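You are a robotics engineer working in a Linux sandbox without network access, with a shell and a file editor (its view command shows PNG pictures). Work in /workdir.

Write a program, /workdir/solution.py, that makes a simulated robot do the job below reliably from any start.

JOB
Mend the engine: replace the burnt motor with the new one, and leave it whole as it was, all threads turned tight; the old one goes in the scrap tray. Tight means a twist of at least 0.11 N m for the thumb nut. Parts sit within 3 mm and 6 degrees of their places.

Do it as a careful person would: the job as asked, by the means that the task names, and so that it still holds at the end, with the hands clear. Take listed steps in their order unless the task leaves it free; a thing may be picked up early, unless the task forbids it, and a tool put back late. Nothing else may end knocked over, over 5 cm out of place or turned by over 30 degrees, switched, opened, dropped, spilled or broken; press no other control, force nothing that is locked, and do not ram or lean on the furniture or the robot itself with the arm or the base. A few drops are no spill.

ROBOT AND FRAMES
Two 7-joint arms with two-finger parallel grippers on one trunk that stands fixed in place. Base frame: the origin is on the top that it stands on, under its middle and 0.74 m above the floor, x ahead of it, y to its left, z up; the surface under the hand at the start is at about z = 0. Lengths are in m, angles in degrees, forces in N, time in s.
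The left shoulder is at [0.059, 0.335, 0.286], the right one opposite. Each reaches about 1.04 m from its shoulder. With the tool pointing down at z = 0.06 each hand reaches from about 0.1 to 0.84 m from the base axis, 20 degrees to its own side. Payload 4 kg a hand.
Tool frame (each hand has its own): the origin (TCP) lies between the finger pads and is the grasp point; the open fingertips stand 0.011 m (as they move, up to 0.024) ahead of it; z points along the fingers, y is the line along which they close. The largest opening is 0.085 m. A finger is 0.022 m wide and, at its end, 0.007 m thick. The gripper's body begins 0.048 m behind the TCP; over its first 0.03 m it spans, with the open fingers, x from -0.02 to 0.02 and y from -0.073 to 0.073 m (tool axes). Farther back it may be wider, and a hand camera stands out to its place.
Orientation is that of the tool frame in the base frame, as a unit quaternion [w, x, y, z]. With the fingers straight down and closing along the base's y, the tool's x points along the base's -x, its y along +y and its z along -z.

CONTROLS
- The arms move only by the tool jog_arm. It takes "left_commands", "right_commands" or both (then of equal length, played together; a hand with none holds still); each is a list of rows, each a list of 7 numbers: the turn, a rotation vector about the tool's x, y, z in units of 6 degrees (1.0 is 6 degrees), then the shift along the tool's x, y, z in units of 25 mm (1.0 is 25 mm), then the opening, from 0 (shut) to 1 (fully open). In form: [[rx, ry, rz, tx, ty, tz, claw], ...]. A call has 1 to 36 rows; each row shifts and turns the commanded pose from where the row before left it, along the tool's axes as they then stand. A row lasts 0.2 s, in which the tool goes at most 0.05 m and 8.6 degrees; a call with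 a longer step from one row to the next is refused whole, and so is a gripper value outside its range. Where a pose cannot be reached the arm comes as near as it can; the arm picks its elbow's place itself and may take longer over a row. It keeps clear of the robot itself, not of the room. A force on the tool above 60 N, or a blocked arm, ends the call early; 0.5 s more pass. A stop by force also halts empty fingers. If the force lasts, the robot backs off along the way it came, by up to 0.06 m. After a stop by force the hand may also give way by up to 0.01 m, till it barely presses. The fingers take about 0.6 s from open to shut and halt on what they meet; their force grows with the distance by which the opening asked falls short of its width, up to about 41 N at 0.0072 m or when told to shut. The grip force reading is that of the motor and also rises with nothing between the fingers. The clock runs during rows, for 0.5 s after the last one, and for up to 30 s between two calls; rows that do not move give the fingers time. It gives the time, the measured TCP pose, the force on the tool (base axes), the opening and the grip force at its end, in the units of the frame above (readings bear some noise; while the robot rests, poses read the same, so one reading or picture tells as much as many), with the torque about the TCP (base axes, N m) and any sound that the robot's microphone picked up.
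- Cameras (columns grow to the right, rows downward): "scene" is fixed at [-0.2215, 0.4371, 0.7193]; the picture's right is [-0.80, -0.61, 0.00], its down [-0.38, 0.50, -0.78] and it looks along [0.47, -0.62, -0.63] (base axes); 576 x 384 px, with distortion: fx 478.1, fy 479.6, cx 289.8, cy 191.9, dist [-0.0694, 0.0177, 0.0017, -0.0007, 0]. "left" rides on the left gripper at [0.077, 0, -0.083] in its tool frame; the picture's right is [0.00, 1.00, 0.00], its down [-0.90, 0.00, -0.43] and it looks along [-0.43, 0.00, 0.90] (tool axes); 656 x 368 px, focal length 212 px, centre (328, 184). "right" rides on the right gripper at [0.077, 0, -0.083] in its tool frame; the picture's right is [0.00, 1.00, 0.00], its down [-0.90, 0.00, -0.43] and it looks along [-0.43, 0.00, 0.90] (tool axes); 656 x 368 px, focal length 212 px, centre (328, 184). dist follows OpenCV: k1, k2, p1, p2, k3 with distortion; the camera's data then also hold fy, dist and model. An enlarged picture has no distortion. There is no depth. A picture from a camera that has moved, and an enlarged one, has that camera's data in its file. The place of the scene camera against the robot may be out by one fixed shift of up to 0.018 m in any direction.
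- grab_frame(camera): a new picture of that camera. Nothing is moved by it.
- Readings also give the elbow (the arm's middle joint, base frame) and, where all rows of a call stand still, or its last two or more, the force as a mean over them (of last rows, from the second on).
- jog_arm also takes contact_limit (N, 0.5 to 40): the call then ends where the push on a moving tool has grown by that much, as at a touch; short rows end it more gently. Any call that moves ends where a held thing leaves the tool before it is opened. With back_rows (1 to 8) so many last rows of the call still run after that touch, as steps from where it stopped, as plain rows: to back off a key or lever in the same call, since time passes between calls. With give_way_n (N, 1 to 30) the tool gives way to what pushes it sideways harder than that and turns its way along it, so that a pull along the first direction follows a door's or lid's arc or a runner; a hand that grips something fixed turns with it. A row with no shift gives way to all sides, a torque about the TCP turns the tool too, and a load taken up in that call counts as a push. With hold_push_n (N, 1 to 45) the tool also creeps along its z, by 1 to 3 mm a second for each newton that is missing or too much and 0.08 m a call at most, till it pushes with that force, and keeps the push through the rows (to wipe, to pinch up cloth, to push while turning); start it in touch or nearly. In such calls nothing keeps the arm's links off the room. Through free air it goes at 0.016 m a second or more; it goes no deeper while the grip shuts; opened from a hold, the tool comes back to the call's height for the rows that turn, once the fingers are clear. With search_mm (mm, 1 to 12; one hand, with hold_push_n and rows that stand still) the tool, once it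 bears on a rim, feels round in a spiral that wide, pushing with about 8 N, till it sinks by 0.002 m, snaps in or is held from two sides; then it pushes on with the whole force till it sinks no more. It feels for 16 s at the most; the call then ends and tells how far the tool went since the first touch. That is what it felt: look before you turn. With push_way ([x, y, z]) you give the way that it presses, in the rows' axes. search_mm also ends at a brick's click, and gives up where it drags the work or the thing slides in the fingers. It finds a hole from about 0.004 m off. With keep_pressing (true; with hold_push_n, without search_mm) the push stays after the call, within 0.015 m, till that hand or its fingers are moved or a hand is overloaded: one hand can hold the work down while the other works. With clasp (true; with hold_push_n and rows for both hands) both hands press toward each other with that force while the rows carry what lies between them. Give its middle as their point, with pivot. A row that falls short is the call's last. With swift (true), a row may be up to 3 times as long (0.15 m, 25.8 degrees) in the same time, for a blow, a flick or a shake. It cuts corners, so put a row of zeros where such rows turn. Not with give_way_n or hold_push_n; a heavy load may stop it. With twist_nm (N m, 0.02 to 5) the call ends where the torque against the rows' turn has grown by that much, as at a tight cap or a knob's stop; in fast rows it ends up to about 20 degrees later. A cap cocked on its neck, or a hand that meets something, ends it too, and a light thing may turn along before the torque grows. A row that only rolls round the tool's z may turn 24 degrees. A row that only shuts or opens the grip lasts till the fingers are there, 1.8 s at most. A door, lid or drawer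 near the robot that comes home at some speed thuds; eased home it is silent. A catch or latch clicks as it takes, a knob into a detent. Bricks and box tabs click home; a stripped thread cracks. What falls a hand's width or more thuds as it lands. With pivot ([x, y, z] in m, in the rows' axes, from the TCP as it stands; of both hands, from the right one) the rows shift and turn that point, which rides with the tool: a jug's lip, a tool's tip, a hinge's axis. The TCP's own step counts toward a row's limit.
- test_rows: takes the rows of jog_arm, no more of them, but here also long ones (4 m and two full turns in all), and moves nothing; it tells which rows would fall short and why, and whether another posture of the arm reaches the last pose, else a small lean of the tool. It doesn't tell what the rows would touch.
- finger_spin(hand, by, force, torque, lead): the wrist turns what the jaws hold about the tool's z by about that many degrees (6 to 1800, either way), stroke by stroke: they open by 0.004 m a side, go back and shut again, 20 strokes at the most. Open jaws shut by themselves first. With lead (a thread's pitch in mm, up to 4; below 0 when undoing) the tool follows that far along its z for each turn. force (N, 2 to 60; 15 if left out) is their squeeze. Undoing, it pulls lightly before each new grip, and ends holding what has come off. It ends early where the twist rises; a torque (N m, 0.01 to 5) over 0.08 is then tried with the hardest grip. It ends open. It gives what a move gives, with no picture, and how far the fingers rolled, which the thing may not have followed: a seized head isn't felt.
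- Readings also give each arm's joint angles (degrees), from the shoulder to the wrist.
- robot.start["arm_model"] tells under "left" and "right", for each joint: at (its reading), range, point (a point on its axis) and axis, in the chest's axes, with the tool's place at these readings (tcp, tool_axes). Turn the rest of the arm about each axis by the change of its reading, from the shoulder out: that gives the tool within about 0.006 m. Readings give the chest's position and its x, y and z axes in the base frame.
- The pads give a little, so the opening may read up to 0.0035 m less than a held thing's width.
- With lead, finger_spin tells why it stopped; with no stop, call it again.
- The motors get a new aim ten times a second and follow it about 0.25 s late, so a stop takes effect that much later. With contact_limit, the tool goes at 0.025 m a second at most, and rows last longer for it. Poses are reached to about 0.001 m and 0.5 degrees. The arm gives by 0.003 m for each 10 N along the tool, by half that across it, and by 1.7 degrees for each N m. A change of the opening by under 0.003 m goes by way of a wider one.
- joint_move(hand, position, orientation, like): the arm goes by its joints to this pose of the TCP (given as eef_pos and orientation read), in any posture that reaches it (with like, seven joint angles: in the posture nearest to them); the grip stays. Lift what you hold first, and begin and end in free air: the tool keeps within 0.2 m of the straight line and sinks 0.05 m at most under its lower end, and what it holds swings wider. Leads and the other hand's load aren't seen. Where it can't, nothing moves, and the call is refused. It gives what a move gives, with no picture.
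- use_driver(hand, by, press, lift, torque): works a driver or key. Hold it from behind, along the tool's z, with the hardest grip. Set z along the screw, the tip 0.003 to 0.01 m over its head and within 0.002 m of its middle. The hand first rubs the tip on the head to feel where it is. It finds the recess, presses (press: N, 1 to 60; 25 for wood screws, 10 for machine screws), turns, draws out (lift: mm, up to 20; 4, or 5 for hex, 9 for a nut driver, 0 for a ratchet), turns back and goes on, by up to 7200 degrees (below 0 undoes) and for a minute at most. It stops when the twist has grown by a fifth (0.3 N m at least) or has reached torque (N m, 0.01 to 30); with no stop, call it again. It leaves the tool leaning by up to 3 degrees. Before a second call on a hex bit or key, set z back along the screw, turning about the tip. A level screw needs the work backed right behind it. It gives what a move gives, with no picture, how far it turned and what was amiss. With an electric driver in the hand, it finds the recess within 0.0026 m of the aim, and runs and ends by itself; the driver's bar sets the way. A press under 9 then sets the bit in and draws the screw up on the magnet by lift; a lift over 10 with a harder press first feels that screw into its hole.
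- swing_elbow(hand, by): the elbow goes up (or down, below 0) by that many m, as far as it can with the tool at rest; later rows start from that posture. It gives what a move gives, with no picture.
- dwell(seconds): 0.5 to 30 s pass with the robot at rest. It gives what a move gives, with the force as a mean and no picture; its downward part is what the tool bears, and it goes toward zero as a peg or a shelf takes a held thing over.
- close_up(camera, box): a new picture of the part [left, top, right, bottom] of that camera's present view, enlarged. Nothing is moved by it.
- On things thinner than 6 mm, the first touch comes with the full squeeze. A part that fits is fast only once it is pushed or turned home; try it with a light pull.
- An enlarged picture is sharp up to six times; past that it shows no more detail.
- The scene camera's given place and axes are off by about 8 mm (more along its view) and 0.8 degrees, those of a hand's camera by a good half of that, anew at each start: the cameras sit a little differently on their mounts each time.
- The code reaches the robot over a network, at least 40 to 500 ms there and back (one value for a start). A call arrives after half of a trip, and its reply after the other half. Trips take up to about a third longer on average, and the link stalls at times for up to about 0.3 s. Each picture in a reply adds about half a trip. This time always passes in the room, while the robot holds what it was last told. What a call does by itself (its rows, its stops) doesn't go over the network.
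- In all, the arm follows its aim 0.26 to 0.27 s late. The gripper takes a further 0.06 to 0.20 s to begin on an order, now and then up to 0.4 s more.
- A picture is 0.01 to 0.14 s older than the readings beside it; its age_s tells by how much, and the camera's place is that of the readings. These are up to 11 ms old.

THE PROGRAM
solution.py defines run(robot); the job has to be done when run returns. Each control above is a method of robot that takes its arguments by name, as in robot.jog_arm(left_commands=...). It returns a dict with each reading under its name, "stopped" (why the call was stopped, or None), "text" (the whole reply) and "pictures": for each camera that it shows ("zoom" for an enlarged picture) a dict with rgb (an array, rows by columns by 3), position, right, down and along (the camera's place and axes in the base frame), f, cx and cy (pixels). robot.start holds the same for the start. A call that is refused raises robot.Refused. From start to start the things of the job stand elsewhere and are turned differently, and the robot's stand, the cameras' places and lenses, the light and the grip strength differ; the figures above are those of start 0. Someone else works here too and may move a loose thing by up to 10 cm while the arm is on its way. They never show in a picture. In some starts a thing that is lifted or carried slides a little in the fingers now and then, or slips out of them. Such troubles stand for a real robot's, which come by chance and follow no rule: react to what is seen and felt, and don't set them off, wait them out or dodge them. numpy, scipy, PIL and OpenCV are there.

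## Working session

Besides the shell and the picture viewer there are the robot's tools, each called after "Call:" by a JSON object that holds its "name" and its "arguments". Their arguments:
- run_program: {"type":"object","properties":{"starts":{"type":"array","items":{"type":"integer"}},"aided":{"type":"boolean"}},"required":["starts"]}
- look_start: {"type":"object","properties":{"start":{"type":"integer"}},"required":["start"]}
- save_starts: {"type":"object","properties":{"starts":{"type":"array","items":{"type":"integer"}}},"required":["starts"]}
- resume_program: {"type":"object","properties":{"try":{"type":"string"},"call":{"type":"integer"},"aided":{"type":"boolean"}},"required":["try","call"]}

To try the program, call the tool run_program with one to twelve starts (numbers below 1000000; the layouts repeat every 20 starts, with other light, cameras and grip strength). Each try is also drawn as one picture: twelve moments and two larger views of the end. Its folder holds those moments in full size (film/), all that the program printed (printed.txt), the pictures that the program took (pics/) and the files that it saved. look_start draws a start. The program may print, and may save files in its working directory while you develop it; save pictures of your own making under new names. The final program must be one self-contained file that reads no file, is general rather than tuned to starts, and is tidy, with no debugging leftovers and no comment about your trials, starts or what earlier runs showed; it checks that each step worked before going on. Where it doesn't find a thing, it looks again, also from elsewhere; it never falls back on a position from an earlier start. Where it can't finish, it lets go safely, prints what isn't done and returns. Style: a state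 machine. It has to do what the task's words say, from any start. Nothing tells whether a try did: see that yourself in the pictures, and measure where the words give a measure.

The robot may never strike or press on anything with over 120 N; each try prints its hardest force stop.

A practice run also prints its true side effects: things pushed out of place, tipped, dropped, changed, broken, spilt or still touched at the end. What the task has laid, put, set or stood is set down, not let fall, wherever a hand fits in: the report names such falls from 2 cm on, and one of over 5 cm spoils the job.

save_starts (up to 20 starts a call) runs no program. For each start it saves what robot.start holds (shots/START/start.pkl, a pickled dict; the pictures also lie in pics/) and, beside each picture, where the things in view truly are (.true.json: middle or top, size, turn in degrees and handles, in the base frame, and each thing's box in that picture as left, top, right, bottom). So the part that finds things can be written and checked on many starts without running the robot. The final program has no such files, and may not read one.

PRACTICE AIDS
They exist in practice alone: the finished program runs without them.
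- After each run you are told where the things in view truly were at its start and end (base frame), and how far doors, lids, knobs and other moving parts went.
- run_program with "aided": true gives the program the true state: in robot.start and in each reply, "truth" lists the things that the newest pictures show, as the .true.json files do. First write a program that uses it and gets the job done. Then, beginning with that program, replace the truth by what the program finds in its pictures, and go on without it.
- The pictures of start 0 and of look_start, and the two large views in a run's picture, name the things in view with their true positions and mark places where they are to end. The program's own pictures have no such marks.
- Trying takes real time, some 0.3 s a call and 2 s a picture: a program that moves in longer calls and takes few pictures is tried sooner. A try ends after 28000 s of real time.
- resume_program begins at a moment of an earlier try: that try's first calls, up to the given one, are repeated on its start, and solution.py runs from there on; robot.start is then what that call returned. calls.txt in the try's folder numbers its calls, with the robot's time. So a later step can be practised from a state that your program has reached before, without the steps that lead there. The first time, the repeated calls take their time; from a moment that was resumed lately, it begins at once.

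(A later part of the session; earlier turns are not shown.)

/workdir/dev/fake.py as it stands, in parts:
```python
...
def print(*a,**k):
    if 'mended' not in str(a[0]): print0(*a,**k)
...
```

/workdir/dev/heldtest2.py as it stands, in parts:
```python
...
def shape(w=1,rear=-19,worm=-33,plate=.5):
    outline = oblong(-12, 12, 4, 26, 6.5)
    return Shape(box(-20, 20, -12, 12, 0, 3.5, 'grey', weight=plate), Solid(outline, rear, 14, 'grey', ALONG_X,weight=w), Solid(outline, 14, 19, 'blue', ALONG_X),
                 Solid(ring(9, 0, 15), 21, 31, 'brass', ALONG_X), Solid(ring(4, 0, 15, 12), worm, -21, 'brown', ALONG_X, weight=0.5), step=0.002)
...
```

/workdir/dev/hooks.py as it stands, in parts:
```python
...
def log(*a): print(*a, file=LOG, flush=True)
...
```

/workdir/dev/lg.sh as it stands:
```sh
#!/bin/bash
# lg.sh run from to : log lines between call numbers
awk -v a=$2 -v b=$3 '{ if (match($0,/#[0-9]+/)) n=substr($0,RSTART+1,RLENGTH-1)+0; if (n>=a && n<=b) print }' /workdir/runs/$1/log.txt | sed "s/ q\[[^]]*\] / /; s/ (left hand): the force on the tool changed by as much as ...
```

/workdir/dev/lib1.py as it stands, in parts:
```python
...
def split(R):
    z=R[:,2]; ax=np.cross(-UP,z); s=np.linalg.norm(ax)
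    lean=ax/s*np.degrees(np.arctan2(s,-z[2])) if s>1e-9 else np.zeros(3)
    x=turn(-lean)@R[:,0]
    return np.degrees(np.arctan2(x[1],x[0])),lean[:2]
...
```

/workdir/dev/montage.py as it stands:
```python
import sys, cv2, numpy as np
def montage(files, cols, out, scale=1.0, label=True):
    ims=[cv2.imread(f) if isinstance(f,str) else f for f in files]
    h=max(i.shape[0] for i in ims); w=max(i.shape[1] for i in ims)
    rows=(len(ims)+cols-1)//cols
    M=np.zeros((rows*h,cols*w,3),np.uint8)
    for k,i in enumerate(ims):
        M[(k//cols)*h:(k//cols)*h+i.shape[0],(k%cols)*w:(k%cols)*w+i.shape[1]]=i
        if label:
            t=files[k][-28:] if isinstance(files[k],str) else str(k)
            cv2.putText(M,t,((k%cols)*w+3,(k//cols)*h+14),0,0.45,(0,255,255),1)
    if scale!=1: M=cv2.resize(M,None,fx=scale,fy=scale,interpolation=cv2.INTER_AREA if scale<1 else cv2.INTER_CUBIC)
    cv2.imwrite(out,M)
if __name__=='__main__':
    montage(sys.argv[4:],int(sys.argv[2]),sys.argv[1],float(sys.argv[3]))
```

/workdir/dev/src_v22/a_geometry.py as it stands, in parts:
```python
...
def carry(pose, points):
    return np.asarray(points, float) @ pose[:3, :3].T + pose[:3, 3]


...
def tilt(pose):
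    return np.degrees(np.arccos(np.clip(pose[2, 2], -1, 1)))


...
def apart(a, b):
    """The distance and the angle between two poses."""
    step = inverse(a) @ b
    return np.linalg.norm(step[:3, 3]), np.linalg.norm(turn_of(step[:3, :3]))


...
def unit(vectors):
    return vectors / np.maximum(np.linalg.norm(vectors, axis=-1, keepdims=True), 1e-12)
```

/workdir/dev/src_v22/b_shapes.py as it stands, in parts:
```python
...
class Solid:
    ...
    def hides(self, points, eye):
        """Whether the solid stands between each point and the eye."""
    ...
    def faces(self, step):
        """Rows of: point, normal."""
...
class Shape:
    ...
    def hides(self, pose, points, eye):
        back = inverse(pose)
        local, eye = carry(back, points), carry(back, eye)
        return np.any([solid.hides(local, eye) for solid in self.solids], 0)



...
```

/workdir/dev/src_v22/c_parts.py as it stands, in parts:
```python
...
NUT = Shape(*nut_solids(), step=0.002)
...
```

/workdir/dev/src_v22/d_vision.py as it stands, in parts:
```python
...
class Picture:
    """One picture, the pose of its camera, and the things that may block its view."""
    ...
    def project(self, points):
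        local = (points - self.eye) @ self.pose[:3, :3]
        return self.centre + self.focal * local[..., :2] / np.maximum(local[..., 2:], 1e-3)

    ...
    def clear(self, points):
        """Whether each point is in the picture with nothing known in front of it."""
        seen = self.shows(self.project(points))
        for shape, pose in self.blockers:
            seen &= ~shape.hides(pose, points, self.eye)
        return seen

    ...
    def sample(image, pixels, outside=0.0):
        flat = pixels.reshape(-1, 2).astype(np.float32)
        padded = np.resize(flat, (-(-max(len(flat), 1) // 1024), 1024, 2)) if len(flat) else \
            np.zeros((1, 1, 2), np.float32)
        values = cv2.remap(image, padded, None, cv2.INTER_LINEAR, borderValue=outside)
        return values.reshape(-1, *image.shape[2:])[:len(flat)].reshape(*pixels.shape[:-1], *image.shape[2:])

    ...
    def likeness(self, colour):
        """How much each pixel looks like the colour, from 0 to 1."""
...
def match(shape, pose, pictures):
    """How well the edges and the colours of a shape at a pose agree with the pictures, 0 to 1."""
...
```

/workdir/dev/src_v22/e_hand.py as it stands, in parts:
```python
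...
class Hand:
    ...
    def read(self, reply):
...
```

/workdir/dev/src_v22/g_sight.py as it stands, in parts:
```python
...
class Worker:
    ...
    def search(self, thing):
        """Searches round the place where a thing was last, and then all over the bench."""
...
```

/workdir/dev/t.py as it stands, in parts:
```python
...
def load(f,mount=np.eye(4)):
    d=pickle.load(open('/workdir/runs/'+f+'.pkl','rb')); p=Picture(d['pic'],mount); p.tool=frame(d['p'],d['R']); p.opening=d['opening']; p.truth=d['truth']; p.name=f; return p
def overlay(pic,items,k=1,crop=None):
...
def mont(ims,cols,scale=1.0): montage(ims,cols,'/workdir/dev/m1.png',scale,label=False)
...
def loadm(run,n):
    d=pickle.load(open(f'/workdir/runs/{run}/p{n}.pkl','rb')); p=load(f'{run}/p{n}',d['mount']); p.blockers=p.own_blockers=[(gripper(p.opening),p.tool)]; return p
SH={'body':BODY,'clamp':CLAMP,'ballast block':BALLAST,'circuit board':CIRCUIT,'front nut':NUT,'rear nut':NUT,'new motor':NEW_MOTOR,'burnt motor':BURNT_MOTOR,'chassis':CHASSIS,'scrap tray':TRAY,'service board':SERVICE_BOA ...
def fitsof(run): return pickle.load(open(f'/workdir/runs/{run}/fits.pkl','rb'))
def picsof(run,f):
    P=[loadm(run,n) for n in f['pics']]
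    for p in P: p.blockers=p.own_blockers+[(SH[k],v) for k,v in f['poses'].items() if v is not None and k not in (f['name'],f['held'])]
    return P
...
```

```bash
cd /workdir && for r in runs/02[12]_*; do echo -n "$r "; python3 - "$r" <<'EOF'
import re,sys,pickle
r=sys.argv[1]; n=int(r.split('start')[1])
s=pickle.load(open(f'/workdir/shots/{n%20}/start.pkl','rb'))
L=[l for l in open(r+'/log.txt') if ' l ' in l and 'q[' in l][:12]
qs=[re.search(r'q\[(.*?)\]',l).group(1).split(', ') for l in L]
print([round(v) for v in s['left_joint angles']][:3], ' '.join(f'{q[0]}/{q[2]}' for q in qs))
EOF
done; grep -B3 -A12 "did not rise" runs/021_start42/log.txt | sed 's/ q\[[^]]*\]//' | cut -c1-170 | head -40;  grep -c "did not rise" runs/022_start55/log.txt; grep -B4 -A3 "did not rise" runs/022_start55/log.txt | cut -c1-220 | head -12
```

```text
runs/021_start41 [-42, 30, -76] 2/-76 0/-77 15/-64 11/-50 45/-36 18/-60 4/-94 -27/-8 -4/-33 -3/-34 4/-36 4/-36
runs/021_start42 [27, 40, -16] 43/-16 56/-16 66/2 90/16 71/-4 56/-23 6/18 41/-13 41/-13 37/-10 28/-6 36/12
runs/021_start43 [8, 4, -26] 3/-71 18/-60 18/-60 14/-46 47/-36 20/-61 3/-94 -40/-26 -40/-26 -22/-49 -22/-48 1/-53
runs/021_start45 [2, 11, -23] 14/-52 32/-46 31/-46 35/-30 63/-17 41/-37 22/-63 0/17 -1/18 31/-14 31/-14 24/-7
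runs/021_start46 [22, 38, -19] 35/-26 50/-25 57/-8 84/7 64/-13 48/-33 -4/4 30/-24 33/-25 56/1 44/-37 45/-50
runs/021_start47 [11, 7, -27] 18/-47 35/-43 34/-43 38/-27 66/-16 43/-36 24/-60 -19/-6 -19/-6 11/-33 11/-33 -4/-17
runs/021_start52 [38, 44, 3] 44/-15 57/-15 67/3 91/16 72/-4 56/-22 7/19 43/-11 45/-7 78/43 42/-46 40/-62
runs/021_start54 [132, -41, 73] 53/16 66/10 67/8 71/16 91/19 73/6 64/-2 14/49 57/16 65/3 72/-5 66/-7
runs/021_start56 [-36, 19, -73] 39/-21 43/-22 45/-11 69/-8 50/-22 38/-32 -8/18 22/-14 21/-13 36/-18 73/31 96/21
runs/021_start57 [-44, 27, -91] 27/-35 36/-34 34/-35 36/-23 60/-21 38/-36 23/-50 -22/-1 3/-28 26/-31 26/-31 62/17
runs/021_start58 [-39, 24, -65] 40/-20 44/-22 47/-11 70/-7 50/-21 38/-32 -7/19 22/-12 23/-13 43/-40 73/-13 31/-58
runs/021_start59 [-36, 13, -64] 31/-6 38/-22 44/-20 48/-9 69/-6 50/-20 39/-30 -6/20 23/-12 25/-16 8/-31 20/-37
runs/022_start117 [-44, 27, -91] 27/-36 26/-36 34/-36 33/-35 35/-22 35/-23 59/-19 37/-35 25/-46 -21/1 5/-27 12/-38
runs/022_start40 [-16, 22, -39] 172/98 175/96 175/96 176/95 175/95 139/68 89/37 90/37 105/52 124/63 106/45 96/32
runs/022_start44 [27, 40, -14] 45/-14 45/-14 58/-14 69/4 69/4 92/18 73/-3 58/-21 8/20 8/20 44/-10 48/-14
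runs/022_start48 [34, 30, -11] 34/-27 50/-26 50/-26 57/-9 83/6 63/-14 48/-34 -5/4 -4/4 30/-24 43/-30 43/-29
runs/022_start49 [11, 35, -32] 27/-35 46/-32 53/-16 80/1 58/-21 41/-44 -13/-6 -12/-7 22/-33 20/-31 13/-25 42/-61
runs/022_start50 [-43, 25, -72] 22/-41 32/-39 33/-26 59/-21 37/-38 18/-56 -27/-8 -27/-8 -3/-34 6/-35 18/-34 23/-82
runs/022_start51 [17, 36, -23] 33/-28 48/-27 49/-27 56/-10 56/-10 83/6 63/-14 46/-36 46/-36 -7/1 29/-26 28/-26
runs/022_start53 [-17, 26, -48] 20/-45 28/-42 27/-29 53/-26 30/-42 12/-59 14/-59 -32/-14 -32/-14 -10/-40 13/-39 49/9
runs/022_start55 [18, 9, -21] 19/-46 35/-42 38/-27 66/-16 44/-36 25/-59 -29/-19 -2/-45 17/-45 -59/-91 -88/-148 -106/-175
runs/022_start61 [-42, 30, -76] 10/-59 23/-52 21/-38 51/-31 26/-52 3/-83 -36/-20 -37/-20 -19/-46 -19/-46 -4/-45 -7/-40
runs/022_start77 [-44, 27, -91] 20/-45 29/-42 30/-28 56/-24 34/-41 16/-59 -32/-14 -10/-39 21/-38 78/38 92/44 104/32
runs/022_start97 [-44, 27, -91] 20/-44 29/-41 30/-28 56/-22 33/-39 16/-57 -30/-10 -9/-38 23/-36 21/-37 59/13 72/-11
    #164 424.7 l 1r w58  at [180.8 -50.3 103.2] [-89.9  -0.    0.2] f[-0.5, -0.1, 0.3] tz0.01 o58.3 
    #165 426.8 l 1r w0  at [181.1 -50.2 103.1] [-89.3   0.2  -0.3] f[-0.2, -0.7, -0.1] tz-0.01 o42.5 
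    #166 430.7 l 17r w0 {'contact_limit': 7} at [181.2 -49.1 169.8] [-89.3   0.   -0.3] f[0.2, -0.4, -0.3] tz-0.01 o0.0 stopped in row 15 (left hand): the held thing left
!! PICK, body: the hand did not rise (stopped in row 15 (left hand): the held thing left the tool; the commanded pose is now the measured one)
  HOLD 0.042 True [-30.5   0.   59.8] [ 0.  0. -0.]
RECOVER body #166 t 430.7
    #167 431.9 l 1r w0  at [181.2 -49.2 169.9] [-89.3   0.   -0.3] f[-0.7, -0.1, 0.4] tz-0.03 o0.0 
    #168 434.8 l 9r w0 {'contact_limit': 7} at [181.1 -50.3 215. ] [-89.4  -0.1  -0.2] f[0.5, 0.5, -0.9] tz-0.02 o0.0 
FIND body #168 t 434.8
    #171 437.1 l 2r w85  at [131.4 -45.6 240.3] [-89.7   0.1  -0.4] f[-0.1, -0.2, 0.4] tz0.01 o85.1 
  FIT locate body pics [172] n 840480 marks [0.47, 0.46, 0.41, 0.38] [175.6 -38.8 137. ] yaw -88.2 tilt 0.5 | ERR [-6.4  5.2 38. ] true yaw -90.0 tilt 8 cpu 11.4
  FIT locate body pics [172] n 68471 marks [0.87, 0.87, 0.87, 0.86] [181.5 -44.2  99.1] yaw -89.3 tilt 7.6 | ERR [-0.5 -0.2  0.1] true yaw -90.0 tilt 8 cpu 1.3
    #175 452.8 l 2r w85  at [131.8 -45.1 197.5] [-89.7   0.2   0.2] f[-0.1, 0.1, 0.0] tz-0.02 o85.1 
    #179 456.1 l 3r w85  at [231.  -42.4 198.5] [-89.7   0.1   0.2] f[1.4, 0.3, -0.2] tz-0.01 o85.1 
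  FIT locate body pics [176, 180] n 35040 marks [0.3, 0.28, 0.18, 0.17] [176.  -43.9 126. ] yaw -89.4 tilt 6.4 | ERR [-6.   0.1 27. ] true yaw -90.0 tilt 8 cpu 2.5
  FIT locate body pics [176, 180] n 68471 marks [0.8, 0.8, 0.8, 0.8] [181.9 -44.1  99. ] yaw -89.3 tilt 7.4 | ERR [-0.1 -0.1  0. ] true yaw -90.0 tilt 8 cpu 2.5
1
  FIT confirm ballast block pics [195] n 328 marks [0.91, 0.91, 0.51] [181.9 -29.8  80. ] yaw -90.0 tilt 0.0 | ERR [0.9 0.2 0. ] true yaw -90.0 tilt 0 cpu 0.1
    #196 510.3 l 9r w50 {'contact_limit': 6} at [181.9 -30.2  98.6] [-89.8  -0.1   0.2] f[-0.1, 0.2, 0.2] tz-0.01 o50.3 q[49, 31, -30, 115, 24, 40, -4] 
    #197 511.8 l 1r w0  at [182.  -29.9  99. ] [-89.7  -0.1   0.2] f[0.2, -0.5, -0.1] tz-0.01 o34.2 q[49, 31, -30, 115, 24, 40, -4] 
    #198 515.3 l 11r w0 {'contact_limit': 7} at [182.1 -29.9 152.4] [-89.7  -0.1   0.2] f[0.0, -1.1, -0.2] tz0.02 o0.0 q[46, 25, -34, 112, 18, 49, 0] stopped in row 11 (left hand): the held thing left the tool; 
!! PICK, ballast block: the hand did not rise (stopped in row 11 (left hand): the held thing left the tool; the commanded pose is now the measured one)
  HOLD 0.034 True [ 0.1  0.  25. ] [ 0.  0. -0.]
RECOVER ballast block #198 t 515.3
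    #199 516.4 l 1r w0  at [182.1 -29.9 152.5] [-89.7  -0.1   0.2] f[0.6, -0.3, 0.0] tz-0.02 o0.0 q[46, 25, -34, 112, 18, 49, 0] 
```

```bash
cd /workdir && cat > dev/x.py <<'EOF'
exec(open('/workdir/dev/t.py').read())
run='022_start53'
ims=[]
for n in (82,87,92):
    p=loadm(run,n); im=overlay(p,[])
    px=p.project(np.array([[0.227,0.090,0.020]]))[0]; cv2.circle(im,(int(px[0]),int(px[1])),30,(255,0,255),1)
    ims.append(im)
mont(ims,2,1)
import os
rows=[]
for d in sorted(os.listdir('/workdir/shots'),key=int):
    s=pickle.load(open(f'/workdir/shots/{d}/start.pkl','rb')); im=s['pictures']['left']['rgb'].astype(float)
    rows.append((int(d),np.median(im.reshape(-1,3),0).round(), (im.max(2)>250).mean().round(2)))
print(*[(a,list(map(int,b)),float(c)) for a,b,c in sorted(rows,key=lambda r:r[1].sum())],sep=' ')
EOF
python3 dev/x.py
```

```text
(219, [92, 84, 72], 0.0) (19, [109, 97, 80], 0.0) (1, [122, 102, 86], 0.0) (203, [114, 103, 93], 0.0) (217, [122, 112, 85], 0.0) (5, [123, 114, 91], 0.0) (7, [123, 111, 96], 0.0) (15, [121, 115, 98], 0.02) (11, [109, 116, 111], 0.0) (207, [135, 114, 94], 0.09) (16, [115, 117, 114], 0.0) (18, [123, 119, 104], 0.04) (9, [127, 121, 105], 0.0) (13, [128, 124, 106], 0.02) (204, [137, 121, 100], 0.0) (215, [133, 126, 106], 0.03) (205, [133, 125, 109], 0.0) (0, [140, 127, 103], 0.03) (206, [135, 129, 106], 0.02) (10, [130, 128, 117], 0.07) (201, [132, 129, 116], 0.07) (218, [138, 129, 111], 0.0) (211, [142, 133, 106], 0.01) (4, [137, 134, 116], 0.16) (213, [146, 136, 115], 0.06) (8, [148, 141, 117], 0.0) (200, [146, 140, 120], 0.05) (210, [144, 144, 120], 0.0) (214, [161, 139, 110], 0.14) (17, [145, 143, 123], 0.1) (216, [149, 142, 123], 0.07) (3, [146, 143, 128], 0.07) (2, [163, 143, 116], 0.03) (212, [146, 147, 130], 0.05) (12, [156, 145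, 126], 0.14) (14, [155, 149, 126], 0.13) (6, [161, 150, 121], 0.19) (202, [153, 149, 132], 0.15) (209, [153, 151, 137], 0.12) (208, [171, 163, 144], 0.23)
```

View /workdir/dev/m1.png

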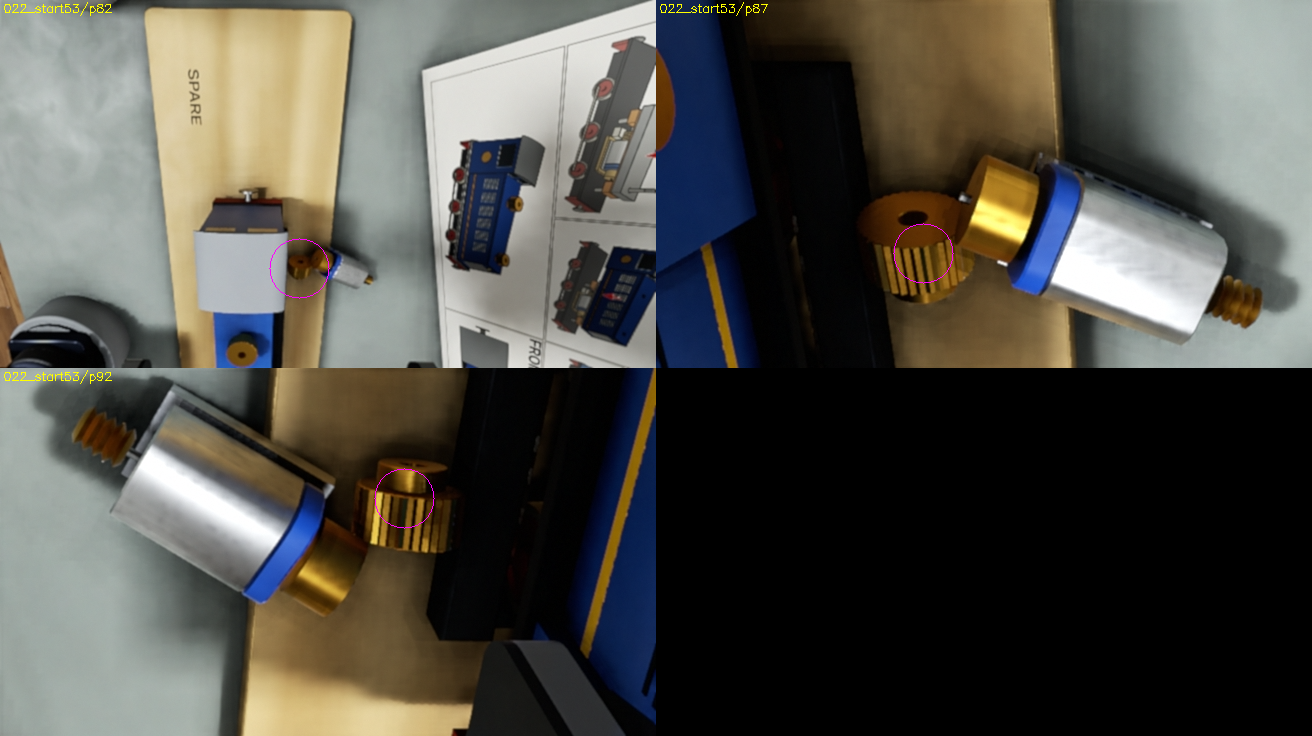

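```bash
cd /workdir && dev/lg.sh 022_start53 12 74 190 | grep "FIT\|^[A-Z]\|!!" | head -20; cat > dev/x.py <<'EOF'
exec(open('/workdir/dev/t.py').read())
run='022_start53'
F=fitsof(run)
for f in F:
    if f['pics'][-1] in (82,92):
        print(f['pics'],f['name'],[(round(m,2),(carry(p,NUT.centre)*1000).round(0).tolist(),round(tilt(p))) for m,p in f['found'] if p is not None])
print({k:(v[:3,3].round(3).tolist() if v is not None else None) for k,v in f['poses'].items()} if 0 else '')
f=[f for f in F if f['pics'][-1]==92][0]
print(f['poses']['new motor'], f.keys())
print([t for t in loadm(run,92).truth if 'motor' in t['name'] or 'nut' in t['name']])
EOF
python3 dev/x.py | cut -c1-1200; cat dev/hooks.py | head -120
```

```text
 FIT confirm leaflet pics [5] n 328 marks [0.79, 0.78, 0.78] [464.2 74.8 133.1] yaw -73.9 tilt 0.1 | ERR [1.2 0.8 0.1] true yaw -74.0 tilt 0
 FIT confirm service board pics [5] n 3748 marks [0.7, 0.7, 0.7] [178.8 51. 10.8] yaw -89.8 tilt 0.1 | ERR [-1.2 1. -0.2] true yaw -90.0 tilt 0
 FIT confirm scrap tray pics [5] n 328 marks [0.78, 0.78, 0.65] [ 177.7 -129.8 19. ] yaw -89.8 tilt 0.3 | ERR [-2.3 0.2 -0. ] true yaw -90.0 tilt 0
FIND new motor #20 t 29.5
 FIT locate new motor pics [24] n 613444 marks [0.47, 0.46, 0.4, 0.4] [272.2 88.1 13. ] yaw 154.1 tilt 0.0 | ERR [ 5.2 -1.9 -6. ] true yaw 154.0 tilt 18
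 FIT locate new motor pics [28, 32] n 13724 marks [0.65, 0.49, 0.47, 0.42] [267.2 89.5 20.3] yaw 154.1 tilt 17.0 | ERR [ 0.2 -0.5 1.3] true yaw 154.0 tilt 18
UNSCREW front nut #32 t 49.2
 FIT confirm front nut pics [36] n 110 marks [0.61, 0.61, 0.61] [179.7 -29.4 114. ] yaw -89.9 tilt 0.0 | ERR [-0.3 -0.4 0. ] true yaw -90.0 tilt 0
LAY_ASIDE front nut #72 t 159.1
[82] front nut [(0.55, [242.0, 104.0, 17.0], 0), (0.55, [242.0, 104.0, 17.0], 0), (0.54, [242.0, 104.0, 17.0], 0), (0.53, [242.0, 104.0, 17.0], 0)]
[82] front nut [(0.51, [180.0, 68.0, 116.0], 1), (0.16, [180.0, 64.0, 110.0], 2)]
[82] front nut [(0.0, [180.0, -29.0, 114.0], 0), (0.0, [180.0, -29.0, 123.0], 0)]
[87, 92] front nut [(0.2, [245.0, 105.0, 46.0], 178), (0.18, [245.0, 105.0, 45.0], 175), (0.17, [245.0, 105.0, 45.0], 175), (0.17, [245.0, 105.0, 45.0], 177)]

[[-0.8667 -0.4036  0.2931  0.2625]
 [ 0.4212 -0.907  -0.0034  0.09  ]
 [ 0.2672  0.1205  0.9561  0.0081]
 [ 0.      0.      0.      1.    ]] dict_keys(['who', 'name', 'pics', 'prior', 'found', 'freedom', 'options', 'held', 'poses'])
[{'name': 'new motor', 'centre': [0.268, 0.09, 0.019], 'size': [0.064, 0.024, 0.026], 'yaw': 154.0, 'tilt': 17, 'foot_top_z': [-0.004, 0.041]}, {'name': 'thumb nut', 'centre': [0.18, 0.066, 0.114], 'size': [0.022, 0.022, 0.016], 'yaw': -90.0, 'tilt': 0, 'foot_top_z': [0.106, 0.122]}, {'name': 'thumb nut', 'centre': [0.227, 0.09, 0.02], 'size': [0.022, 0.022, 0.016], 'yaw': -50.0, 'tilt': 74, 'foot_top_z': [0.005, 0.035]}]


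# ======================================================= development hooks
import pickle, time, base64, traceback
np.set_printoptions(precision=4, suppress=True, linewidth=200)
LOG = open('log.txt', 'a')
def log(*a): print(*a, file=LOG, flush=True)
NAMES = {'body': ('engine body', (-.033, 0, .042)), 'clamp': ('motor clamp', (0, 0, .0075)), 'ballast block': ('ballast block', (0, 0, .006)),
         'circuit board': ('circuit board', (0, 0, .006)), 'front nut': ('thumb nut', (0, 0, .008)), 'rear nut': ('thumb nut', (0, 0, .008)),
         'new motor': ('new motor', (-.001, 0, .013)), 'burnt motor': ('burnt motor', (-.001, 0, .013)), 'chassis': ('engine chassis', (-.031, 0, .062)),
         'leaflet': ('engine leaflet', (0, 0, .133)), 'scrap tray': ('scrap tray', (0, 0, .01)), 'service board': ('service board', (-.031, 0, .011))}
class Proxy:
    def __init__(s, robot, calls=0): s.r = robot; s.start = robot.start; s.Refused = robot.Refused; s.calls = calls; s.last = robot.start; s.truth = []
    def __getattr__(s, k):
        def f(**a):
            s.calls += 1
            d = STAGE and k == 'jog_arm' and STAGE(s, a)
            try: d = d or getattr(s.r, k)(**a)
            except s.Refused as e: log('    REFUSED', k, str(e)[:200]); raise
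            if 'time_s' in d: s.last = d
            if k == 'close_up': s.truth = d.get('truth', []); s.pic = d['pictures']['zoom']
            if k == 'jog_arm':
                side = 'left' if 'left_commands' in a else 'right'; rows = a.pop(side + '_commands')
                w, x, y, z = d[side + '_orientation']; st = stance(frame(d[side + '_eef_pos'], Rotation.from_quat([x, y, z, w]).as_matrix()), -90)
                log(f"    #{s.calls} {d['time_s']} {side[0]} {len(rows)}r w{rows[-1][6]*85:.0f} {a or ''} at {(st[:3]*1000).round(1)} {st[3:].round(1)} f{d[side+'_ft_force']} tz{d[side+'_ft_torque'][2]} o{d[side+'_opening']*1000:.1f} q{[round(v) for v in d[side+'_joint angles']]} {(d['stopped'] or '')[:150].replace('the commanded pose is now the measured one','')}", *[l for l in d['text'].split('\n') if 'sound' in l[:20] or 'hear' in l[:20]])
            elif k == 'test_rows':
                if 'every row is in reach' not in d['text']: log('    test_rows', d['text'][27:200])
            elif k == 'swing_elbow': log(f"    #{s.calls} {d['time_s']} SWING", d['left_eef_pos'], d['left_joint angles'], d['left_elbow'], d['stopped'])
            elif k == 'joint_move': log(f"    #{s.calls} {d['time_s']} JOINT_MOVE", d['left_eef_pos'], d['left_joint angles'], d['stopped'])
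            elif k == 'finger_spin': log(f"    #{s.calls} {d['time_s']} spin", d['text'].split('truth')[0].split('\n')[-3:], d['left_eef_pos'], d['left_opening'])
            return d
        return f
def versus(thing, pose, truth):
    if pose is None: return 'none'
    name, c = NAMES.get(thing.name, (None, (0, 0, 0))); c = carry(pose, c)
    s = f"{(c*1000).round(1)} yaw {heading(pose):.1f} tilt {tilt(pose):.1f}"
    t = [t for t in truth if t['name'] == name]
    if t:
        t = min(t, key=lambda t: np.linalg.norm(c - t['centre'])); s += f" | ERR {((c - t['centre'])*1000).round(1)} true yaw {t['yaw']} tilt {t['tilt']}"
    return s
_look, _fits, _step, _calibrate = Worker.look, Worker.fits, Job.step, calibrate
def look(self, *a, **k):
    p = _look(self, *a, **k); p.number = ROBOT.calls; p.truth = ROBOT.truth
    pickle.dump(dict(pic=ROBOT.pic, p=self.hand.pose[:3, 3], R=self.hand.pose[:3, :3], opening=self.hand.opening, truth=ROBOT.truth, mount=self.mount), open(f'p{p.number}.pkl', 'wb'))
    return p
FITS = []
def fits(self, thing, guesses, pictures, freedom, **k):
    t = time.process_time(); r = _fits(self, thing, guesses, pictures, freedom, **k); who = traceback.extract_stack()[-2].name
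    log(f"  FIT {who} {thing.name} pics {[p.number for p in pictures]} n {sum(map(len, guesses))} marks {[round(m, 2) for m, _ in r[:4]]}", versus(thing, r[0][1], pictures[-1].truth), f'cpu {time.process_time()-t:.1f}')
    FITS.append(dict(who=who, name=thing.name, pics=[p.number for p in pictures], prior=thing.pose, found=r[:4], freedom=freedom, options=k, held=self.bench.held and self.bench.held.name, poses={t.name: t.pose for t in self.bench.things}))
    pickle.dump(FITS, open('fits.pkl', 'wb'))
    return r
def calibrate(views, engine):
    m, e = _calibrate(views, engine); log('  CAL', len(views), (m[:3, 3] * 1000).round(1), turn_of(m[:3, :3]).round(2), 'engine', (e[:2, 3] * 1000).round(1), round(heading(e), 2)); return m, e
def snapshot(self):
    b = self.bench
    return dict(things={t.name: {k: getattr(t, k) for k in ('pose', 'last', 'turns', 'tight', 'fallen') if hasattr(t, k)} for t in b.things}, held=b.held and b.held.name, hold=b.hold and tuple(b.hold),
                mount=self.mount, room=b.spare_room and b.spare_room.number, measured=self.engine_measured, width=self.hand.width, calls=ROBOT.calls)
def step(self, state):
    if state is State.PLAN and self.surveyed: pickle.dump(snapshot(self), open(f's{ROBOT.calls}.pkl', 'wb'))
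    else: log(f"{state.name} {self.part and self.part.name} #{ROBOT.calls} t {ROBOT.last['time_s']}")
    if STOP and STOP(self, state): return State.DONE
    r = _step(self, state)
    if state in (State.PICK, State.MAKE_ROOM) and self.bench.held: log('  HOLD', self.bench.hold.width, self.bench.hold.ready, (self.bench.hold.tool[:3, 3] * 1000).round(1), stance(self.bench.hold.tool, 0)[3:].round(1))
    return r
_check = Worker.check_hold
def check_hold(self):
    before = self.bench.hold; r = _check(self); part = self.bench.held
    log('  HELD', part.name, 'stayed', r, 'ready', self.bench.hold.ready, '| was', versus(part, self.hand.pose @ inverse(before.tool), ROBOT.truth), '| now', versus(part, part.pose, ROBOT.truth).split('|')[-1][:24]); return r
Worker.look, Worker.fits, Job.step, Worker.check_hold = look, fits, step, check_hold
_print = print
def print(*a, **k):
    if 'file' in k: _print(*a, **k)
    else: log('!!', *a)
STOP = SNAP = STAGE = None
def run(robot):
    try: run_(robot)
    except Exception as e: log(traceback.format_exc()); _print('CRASH', repr(e)[:100])
def run_(robot):
    global ROBOT, JOB
    ROBOT = Proxy(robot)
    JOB = job = Job(ROBOT)
    if not SNAP: job.run()
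    else:
        s = pickle.loads(base64.b64decode(SNAP[min(SNAP, key=lambda t: abs(t - robot.start['time_s']))])); b = job.bench; ROBOT.calls += s['calls']
        for t in b.things:
            t.fallen = s['things'][t.name]['pose'] is None and t.name != 'new motor'; t.__dict__.update(s['things'][t.name])
            if t.name == s['held']: b.held, b.hold = t, Hold(*s['hold'])
        job.mount, job.engine_measured, job.hand.width, job.surveyed = s['mount'], s['measured'], s['width'], True
        s['roompic']['rgb'] = cv2.imdecode(s['roompic']['rgb'], 1); b.spare_room = Picture(s['roompic'], job.mount); b.spare_room.number = s['room']
        state = State.PLAN
        while state is not State.DONE: state = job.step(state)
    log('END', ROBOT.last['time_s'])
```

```bash
cd /workdir && grep -h "nut pics" runs/*/log.txt | grep -v seatings | grep -o "true yaw [-0-9.]* tilt [0-9]*" | awk '{print $5}' | sort -n | uniq -c | paste -sd';' | tr -s ' '
cat > dev/colstat.py <<'EOF'
exec(open('/workdir/dev/t.py').read())
import os,collections
out=[]
for run in sorted(os.listdir('/workdir/runs')):
    if run[:3] not in ('019','021','022'): continue
    for f in fitsof(run):
        if f['who']!='confirm' or f['found'][0][1] is None or f['found'][0][0]<0.25 or f['name'] in ('leaflet',): continue
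        m,pose=f['found'][0]; shape=SH[f['name']]
        if f['prior'] is not None and apart(f['prior'],pose)[0]>0.006: continue
        for p in picsof(run,f):
            points = carry(pose, shape.faces[:, :3])
            square = (unit(p.eye - points) * (shape.faces[:, 3:] @ pose[:3, :3].T)).sum(1)
            seen = (square > 0.3) & p.clear(points) & ~shape.hides(pose, points, p.eye)
            sm=cv2.GaussianBlur(p.rgb.astype(np.float32),(0,0),1.0)
            for c in set(shape.colours[seen]):
                out.append((run,f['name'],c,p.name,p.sample(sm,p.project(points[seen&(shape.colours==c)]))))
pickle.dump(out,open('/workdir/dev/cols.pkl','wb'))
EOF
time python3 dev/colstat.py
cat > dev/colshow.py <<'EOF'
exec(open('/workdir/dev/t.py').read())
import collections
out=pickle.load(open('/workdir/dev/cols.pkl','rb'))
G=collections.defaultdict(list)
def like(c,rgb):
    p=Picture.__new__(Picture); p.rgb=np.repeat(np.repeat(rgb[None],7,0),7,1); p.maps={}
    return p.likeness(c)[3,3::7].mean()
for run,name,c,pic,rgb in out:
    G[name.replace('front ','').replace('rear ',''),c].append((like(c,rgb),pic,np.median(rgb,0).round().astype(int).tolist()))
for k in sorted(G):
    v=sorted(G[k]); print(k,len(v),np.percentile([a[0] for a in v],[1,5,25,50]).round(2),[(round(float(a),2),b[9:],c) for a,b,c in v[:3]])
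EOF
python3 dev/colshow.py
```

```text
 610 0; 139 1; 14 2; 6 3; 1 9; 1 16; 1 19; 1 25; 1 26; 2 27; 2 29; 2 74; 13 90; 2 96; 2 110; 19 180
('ballast block', np.str_('grey')) 173 [0.72 0.98 1.   1.  ] [(0.53, '54/p341', [25, 24, 23]), (0.66, '51/p252', [60, 52, 40]), (0.74, '54/p206', [27, 27, 26])]
('body', np.str_('blue')) 237 [0.49 0.57 0.77 0.96] [(0.44, '57/p604', [125, 154, 187]), (0.47, '117/p660', [129, 157, 209]), (0.49, '38/p623', [139, 167, 227])]
('body', np.str_('dark')) 10 [0.43 0.47 0.65 0.69] [(0.42, '28/p510', [99, 71, 36]), (0.53, '41/p563', [91, 66, 32]), (0.64, '46/p555', [70, 48, 20])]
('body', np.str_('grey')) 169 [0.78 0.87 1.   1.  ] [(0.57, '54/p150', [58, 59, 60]), (0.71, '20/p152', [38, 41, 49]), (0.8, '77/p175', [129, 133, 137])]
('burnt motor', np.str_('brown')) 132 [0.71 0.83 0.97 1.  ] [(0.67, '54/p551', [26, 2, 0]), (0.7, '54/p234', [5, 2, 0]), (0.74, '40/p245', [41, 28, 2])]
('burnt motor', np.str_('dark')) 132 [0.87 0.91 0.96 0.98] [(0.83, '117/p265', [51, 33, 21]), (0.87, '49/p507', [69, 47, 34]), (0.88, '48/p253', [69, 49, 31])]
('chassis', np.str_('dark')) 590 [0.86 0.9  0.96 0.99] [(0.56, '41/p435', [49, 41, 33]), (0.71, '40/p747', [32, 27, 25]), (0.75, '59/p490', [25, 22, 19])]
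('circuit board', np.str_('green')) 177 [0.67 0.73 0.84 0.87] [(0.66, '117/p491', [138, 219, 147]), (0.66, '61/p768', [140, 233, 177]), (0.67, '38/p455', [123, 195, 134])]
('clamp', np.str_('orange')) 177 [0.28 0.9  0.99 1.  ] [(0.07, '61/p571', [255, 255, 127]), (0.07, '61/p325', [255, 255, 125]), (0.34, '61/p227', [254, 252, 75])]
('new motor', np.str_('blue')) 217 [0.46 0.53 0.69 0.85] [(0.43, '45/p396', [49, 52, 61]), (0.44, '117/p297', [170, 195, 244]), (0.46, '45/p338', [41, 45, 61])]
('new motor', np.str_('brass')) 217 [0.83 0.9  0.95 0.98] [(0.75, '47/p266', [118, 75, 25]), (0.79, '20/p268', [109, 84, 24]), (0.82, '33/p259', [145, 92, 27])]
('new motor', np.str_('brown')) 217 [0.44 0.48 0.72 0.89] [(0.44, '45/p338', [93, 83, 67]), (0.44, '45/p368', [96, 84, 75]), (0.44, '45/p396', [103, 91, 81])]
('new motor', np.str_('grey')) 217 [0.49 0.73 0.87 0.93] [(0.46, '45/p258', [123, 97, 68]), (0.46, '24/p233', [148, 121, 83]), (0.49, '35/p236', [122, 108, 77])]
('nut', np.str_('brass')) 489 [0.48 0.56 0.65 0.7 ] [(0.14, '54/p547', [111, 109, 79]), (0.16, '54/p534', [111, 109, 106]), (0.27, '54/p472', [106, 104, 103])]
('scrap tray', np.str_('red')) 136 [0.7  0.83 0.88 0.94] [(0.66, '42/p546', [201, 102, 95]), (0.67, '52/p517', [160, 78, 77]), (0.74, '49/p507', [197, 74, 68])]
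('service board', np.str_('wood')) 36 [0.52 0.69 0.74 0.75] [(0.44, '61/p4', [253, 219, 150]), (0.66, '97/p4', [160, 120, 77]), (0.7, '53/p5', [201, 170, 126])]
real	0m26.383s
user	0m21.763s
sys	0m1.402s
```

```bash
cd /workdir && for n in "nut" "body" "clamp" "ballast block" "circuit board" "new motor" "burnt motor" "chassis" "scrap tray" "service board" leaflet; do echo -n "$n: "; grep -H "FIT confirm .*$n pics" runs/019*/log.txt runs/02[12]*/log.txt | python3 -c "
import sys,re
v=[]
for l in sys.stdin:
    m=float(re.search(r'marks \[([0-9.]+)',l).group(1)); e=re.search(r'ERR \[(.*?)\]',l)
    if e and max(abs(float(x)) for x in e.group(1).split())<3: v.append((m,l[14:].split('/')[0]+'#'+re.search(r'pics \[(.*?)\]',l).group(1).replace(' ','')))
v.sort(); print(len(v),' '.join(f'{a}:{b}' for a,b in v[:7]), 'med',v[len(v)//2][0])"; done
cat > dev/x.py <<'EOF'
exec(open('/workdir/dev/t.py').read())
ims=[]
for run,n in (('021_start54',547),('021_start54',534),('021_start54',472),('022_start61',4)):
    ims.append(overlay(loadm(run,n),[]))
mont(ims,2,0.8)
EOF
python3 dev/x.py
```

```text
nut: 354 0.39:54#534,539 0.4:54#543,547 0.42:54#472,477 0.45:61#926,930 0.46:40#841,846 0.46:40#850 0.49:77#622,626 med 0.63
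body: 172 0.65:40#609,613 0.65:48#562,566 0.66:30#389,394 0.66:38#619,623 0.66:41#563,567 0.67:30#526,530 0.67:47#778,782 med 0.81
clamp: 141 0.33:61#567,571 0.34:61#321,325 0.4:61#227 0.72:117#243 0.77:117#392,397 0.78:61#546 0.78:77#398,402 med 0.92
ballast block: 139 0.48:54#341 0.61:54#206 0.63:51#252 0.72:46#353 0.73:51#366 0.78:20#200 0.78:20#303 med 0.88
circuit board: 142 0.66:31#382,386 0.67:57#424,428 0.68:117#491,495 0.68:30#357,362 0.68:38#451,455 0.68:47#611,615 0.68:50#333,337 med 0.76
new motor: 168 0.46:61#36 0.5:57#270 0.52:31#35 0.52:77#284 0.53:59#275 0.53:97#271 0.54:117#297 med 0.65
burnt motor: 100 0.45:54#234 0.45:54#551,555 0.54:35#550,554 0.55:28#519,523 0.56:46#563,568 0.56:47#235 0.56:47#786,790 med 0.65
chassis: 295 0.46:31#406,411 0.47:54#412,416 0.51:30#389,394 0.51:41#430,435 0.51:43#321,325 0.51:50#363,367 0.52:48#423,428 med 0.69
scrap tray: 101 0.45:49#222 0.48:52#207 0.48:54#240 0.49:24#212 0.49:44#244 0.5:29#210 0.5:31#256 med 0.65
service board: 36 0.48:61#4 0.67:45#4 0.67:49#4 0.69:29#4 0.69:44#6 0.69:48#5 0.69:54#5 med 0.72
leaflet: 19 0.68:24#4 0.69:55#4 0.7:43#4 0.7:59#5 0.74:51#5 0.74:61#4 0.76:54#5 med 0.78
```

View /workdir/dev/m1.png

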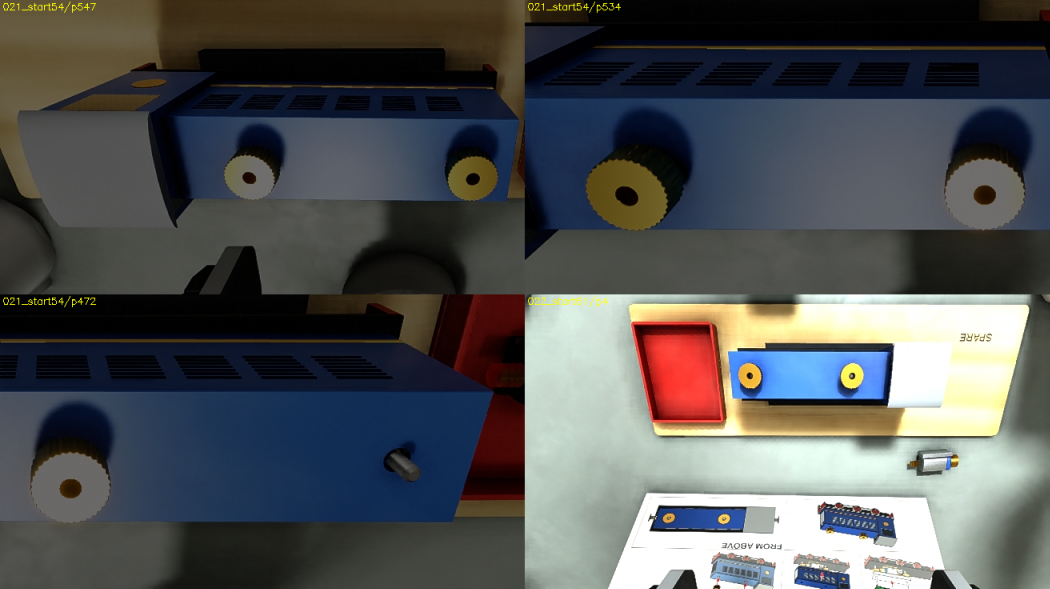

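```bash
cd /workdir && cat > dev/x.py <<'EOF'
exec(open('/workdir/dev/t.py').read())
import os,re
for run in sorted(os.listdir('/workdir/runs')):
    if run[:3] not in ('019','021','022'): continue
    ns=sorted(int(f[1:-4]) for f in os.listdir('/workdir/runs/'+run) if re.match(r'p\d+\.pkl',f))
    ims=[pickle.load(open(f'/workdir/runs/{run}/p{n}.pkl','rb'))['pic']['rgb'] for n in ns]
    w=[np.percentile(cv2.blur(im,(3,3)).max(2),99.9) for im in ims]
    print(run[9:], 'ov',np.percentile(ims[0].reshape(-1,3),99,axis=0).astype(int),'med',int(np.median(ims[0])),'clip%',int(100*(ims[0].max(2)>250).mean()),'| all',np.percentile(w,[0,25,50,75,100]).astype(int))
EOF
python3 dev/x.py
```

```text
20 ov [232 232 225] med 149 clip% 0 | all [123 221 245 255 255]
21 ov [247 244 237] med 141 clip% 0 | all [127 221 249 255 255]
22 ov [226 210 193] med 135 clip% 0 | all [148 236 251 255 255]
24 ov [232 218 207] med 144 clip% 0 | all [135 221 233 244 255]
28 ov [241 236 222] med 150 clip% 0 | all [139 231 242 254 255]
29 ov [215 217 204] med 127 clip% 0 | all [152 219 238 248 255]
30 ov [255 253 236] med 143 clip% 8 | all [101 234 246 255 255]
31 ov [255 255 241] med 166 clip% 21 | all [143 235 249 255 255]
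33 ov [255 249 235] med 176 clip% 9 | all [158 247 255 255 255]
35 ov [255 255 241] med 145 clip% 6 | all [105 229 247 255 255]
37 ov [255 255 255] med 164 clip% 16 | all [223 255 255 255 255]
38 ov [254 248 237] med 137 clip% 3 | all [139 240 255 255 255]
41 ov [255 250 237] med 160 clip% 6 | all [110 230 243 250 255]
42 ov [248 236 225] med 149 clip% 0 | all [156 239 254 255 255]
43 ov [224 222 213] med 131 clip% 0 | all [127 230 236 247 255]
45 ov [242 228 216] med 145 clip% 0 | all [137 236 247 255 255]
46 ov [227 217 200] med 133 clip% 0 | all [147 215 229 238 255]
47 ov [239 234 220] med 124 clip% 0 | all [131 224 235 245 255]
52 ov [223 221 215] med 129 clip% 0 | all [143 217 232 242 255]
54 ov [99 96 92] med 57 clip% 0 | all [ 52  94 100 104 115]
56 ov [255 252 247] med 162 clip% 6 | all [108 233 245 255 255]
57 ov [251 250 238] med 150 clip% 1 | all [159 223 233 245 255]
58 ov [228 228 221] med 130 clip% 0 | all [132 212 231 243 255]
59 ov [255 251 234] med 153 clip% 9 | all [144 249 255 255 255]
117 ov [255 255 248] med 158 clip% 15 | all [179 253 255 255 255]
40 ov [255 255 255] med 161 clip% 10 | all [115 219 252 255 255]
44 ov [246 243 229] med 163 clip% 0 | all [151 232 242 247 255]
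48 ov [255 254 239] med 167 clip% 5 | all [161 233 244 254 255]
49 ov [247 241 235] med 163 clip% 0 | all [163 242 253 255 255]
50 ov [250 246 229] med 145 clip% 0 | all [118 220 249 255 255]
51 ov [255 255 232] med 151 clip% 11 | all [149 235 248 255 255]
53 ov [254 254 249] med 158 clip% 4 | all [200 239 255 255 255]
55 ov [253 250 242] med 147 clip% 1 | all [ 83 194 227 242 255]
61 ov [255 255 255] med 196 clip% 32 | all [135 255 255 255 255]
77 ov [226 231 228] med 128 clip% 0 | all [142 198 222 238 255]
97 ov [226 218 205] med 127 clip% 0 | all [140 220 231 239 255]
```

Call:
{"name": "save_starts", "arguments": {"starts": [220,221,222,223,224,225,226,227,228,229,230,231,232,233,234,235,236,237,238,239]}}

```text
shots/220: start.pkl, pics/000_scene.true.json, pics/000_right.true.json, pics/000_left.true.json
shots/221: start.pkl, pics/000_scene.true.json, pics/000_right.true.json, pics/000_left.true.json
shots/222: start.pkl, pics/000_scene.true.json, pics/000_right.true.json, pics/000_left.true.json
shots/223: start.pkl, pics/000_scene.true.json, pics/000_right.true.json, pics/000_left.true.json
shots/224: start.pkl, pics/000_scene.true.json, pics/000_right.true.json, pics/000_left.true.json
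shots/225: start.pkl, pics/000_scene.true.json, pics/000_right.true.json, pics/000_left.true.json
shots/226: start.pkl, pics/000_scene.true.json, pics/000_right.true.json, pics/000_left.true.json
shots/227: start.pkl, pics/000_scene.true.json, pics/000_right.true.json, pics/000_left.true.json
shots/228: start.pkl, pics/000_scene.true.json, pics/000_right.true.json, pics/000_left.true.json
shots/229: start.pkl, pics/000_scene.true.json, pics/000_right.true.json, pics/000_left.true.json
shots/230: start.pkl, pics/000_scene.true.json, pics/000_right.true.json, pics/000_left.true.json
shots/231: start.pkl, pics/000_scene.true.json, pics/000_right.true.json, pics/000_left.true.json
shots/232: start.pkl, pics/000_scene.true.json, pics/000_right.true.json, pics/000_left.true.json
shots/233: start.pkl, pics/000_scene.true.json, pics/000_right.true.json, pics/000_left.true.json
shots/234: start.pkl, pics/000_scene.true.json, pics/000_right.true.json, pics/000_left.true.json
shots/235: start.pkl, pics/000_scene.true.json, pics/000_right.true.json, pics/000_left.true.json
shots/236: start.pkl, pics/000_scene.true.json, pics/000_right.true.json, pics/000_left.true.json
shots/237: start.pkl, pics/000_scene.true.json, pics/000_right.true.json, pics/000_left.true.json
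shots/238: start.pkl, pics/000_scene.true.json, pics/000_right.true.json, pics/000_left.true.json
shots/239: start.pkl, pics/000_scene.true.json, pics/000_right.true.json, pics/000_left.true.json
```

Call:
{"name": "save_starts", "arguments": {"starts": [240,241,242,243,244,245,246,247,248,249,250,251,252,253,254,255,256,257,258,259]}}

```text
shots/240: start.pkl, pics/000_scene.true.json, pics/000_right.true.json, pics/000_left.true.json
shots/241: start.pkl, pics/000_scene.true.json, pics/000_right.true.json, pics/000_left.true.json
shots/242: start.pkl, pics/000_scene.true.json, pics/000_right.true.json, pics/000_left.true.json
shots/243: start.pkl, pics/000_scene.true.json, pics/000_right.true.json, pics/000_left.true.json
shots/244: start.pkl, pics/000_scene.true.json, pics/000_right.true.json, pics/000_left.true.json
shots/245: start.pkl, pics/000_scene.true.json, pics/000_right.true.json, pics/000_left.true.json
shots/246: start.pkl, pics/000_scene.true.json, pics/000_right.true.json, pics/000_left.true.json
shots/247: start.pkl, pics/000_scene.true.json, pics/000_right.true.json, pics/000_left.true.json
shots/248: start.pkl, pics/000_scene.true.json, pics/000_right.true.json, pics/000_left.true.json
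shots/249: start.pkl, pics/000_scene.true.json, pics/000_right.true.json, pics/000_left.true.json
shots/250: start.pkl, pics/000_scene.true.json, pics/000_right.true.json, pics/000_left.true.json
shots/251: start.pkl, pics/000_scene.true.json, pics/000_right.true.json, pics/000_left.true.json
shots/252: start.pkl, pics/000_scene.true.json, pics/000_right.true.json, pics/000_left.true.json
shots/253: start.pkl, pics/000_scene.true.json, pics/000_right.true.json, pics/000_left.true.json
shots/254: start.pkl, pics/000_scene.true.json, pics/000_right.true.json, pics/000_left.true.json
shots/255: start.pkl, pics/000_scene.true.json, pics/000_right.true.json, pics/000_left.true.json
shots/256: start.pkl, pics/000_scene.true.json, pics/000_right.true.json, pics/000_left.true.json
shots/257: start.pkl, pics/000_scene.true.json, pics/000_right.true.json, pics/000_left.true.json
shots/258: start.pkl, pics/000_scene.true.json, pics/000_right.true.json, pics/000_left.true.json
shots/259: start.pkl, pics/000_scene.true.json, pics/000_right.true.json, pics/000_left.true.json
```

Call:
{"name": "save_starts", "arguments": {"starts": [260,261,262,263,264,265,266,267,268,269,270,271,272,273,274,275,276,277,278,279]}}

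```text
shots/260: start.pkl, pics/000_scene.true.json, pics/000_right.true.json, pics/000_left.true.json
shots/261: start.pkl, pics/000_scene.true.json, pics/000_right.true.json, pics/000_left.true.json
shots/262: start.pkl, pics/000_scene.true.json, pics/000_right.true.json, pics/000_left.true.json
shots/263: start.pkl, pics/000_scene.true.json, pics/000_right.true.json, pics/000_left.true.json
shots/264: start.pkl, pics/000_scene.true.json, pics/000_right.true.json, pics/000_left.true.json
shots/265: start.pkl, pics/000_scene.true.json, pics/000_right.true.json, pics/000_left.true.json
shots/266: start.pkl, pics/000_scene.true.json, pics/000_right.true.json, pics/000_left.true.json
shots/267: start.pkl, pics/000_scene.true.json, pics/000_right.true.json, pics/000_left.true.json
shots/268: start.pkl, pics/000_scene.true.json, pics/000_right.true.json, pics/000_left.true.json
shots/269: start.pkl, pics/000_scene.true.json, pics/000_right.true.json, pics/000_left.true.json
shots/270: start.pkl, pics/000_scene.true.json, pics/000_right.true.json, pics/000_left.true.json
shots/271: start.pkl, pics/000_scene.true.json, pics/000_right.true.json, pics/000_left.true.json
shots/272: start.pkl, pics/000_scene.true.json, pics/000_right.true.json, pics/000_left.true.json
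shots/273: start.pkl, pics/000_scene.true.json, pics/000_right.true.json, pics/000_left.true.json
shots/274: start.pkl, pics/000_scene.true.json, pics/000_right.true.json, pics/000_left.true.json
shots/275: start.pkl, pics/000_scene.true.json, pics/000_right.true.json, pics/000_left.true.json
shots/276: start.pkl, pics/000_scene.true.json, pics/000_right.true.json, pics/000_left.true.json
shots/277: start.pkl, pics/000_scene.true.json, pics/000_right.true.json, pics/000_left.true.json
shots/278: start.pkl, pics/000_scene.true.json, pics/000_right.true.json, pics/000_left.true.json
shots/279: start.pkl, pics/000_scene.true.json, pics/000_right.true.json, pics/000_left.true.json
```

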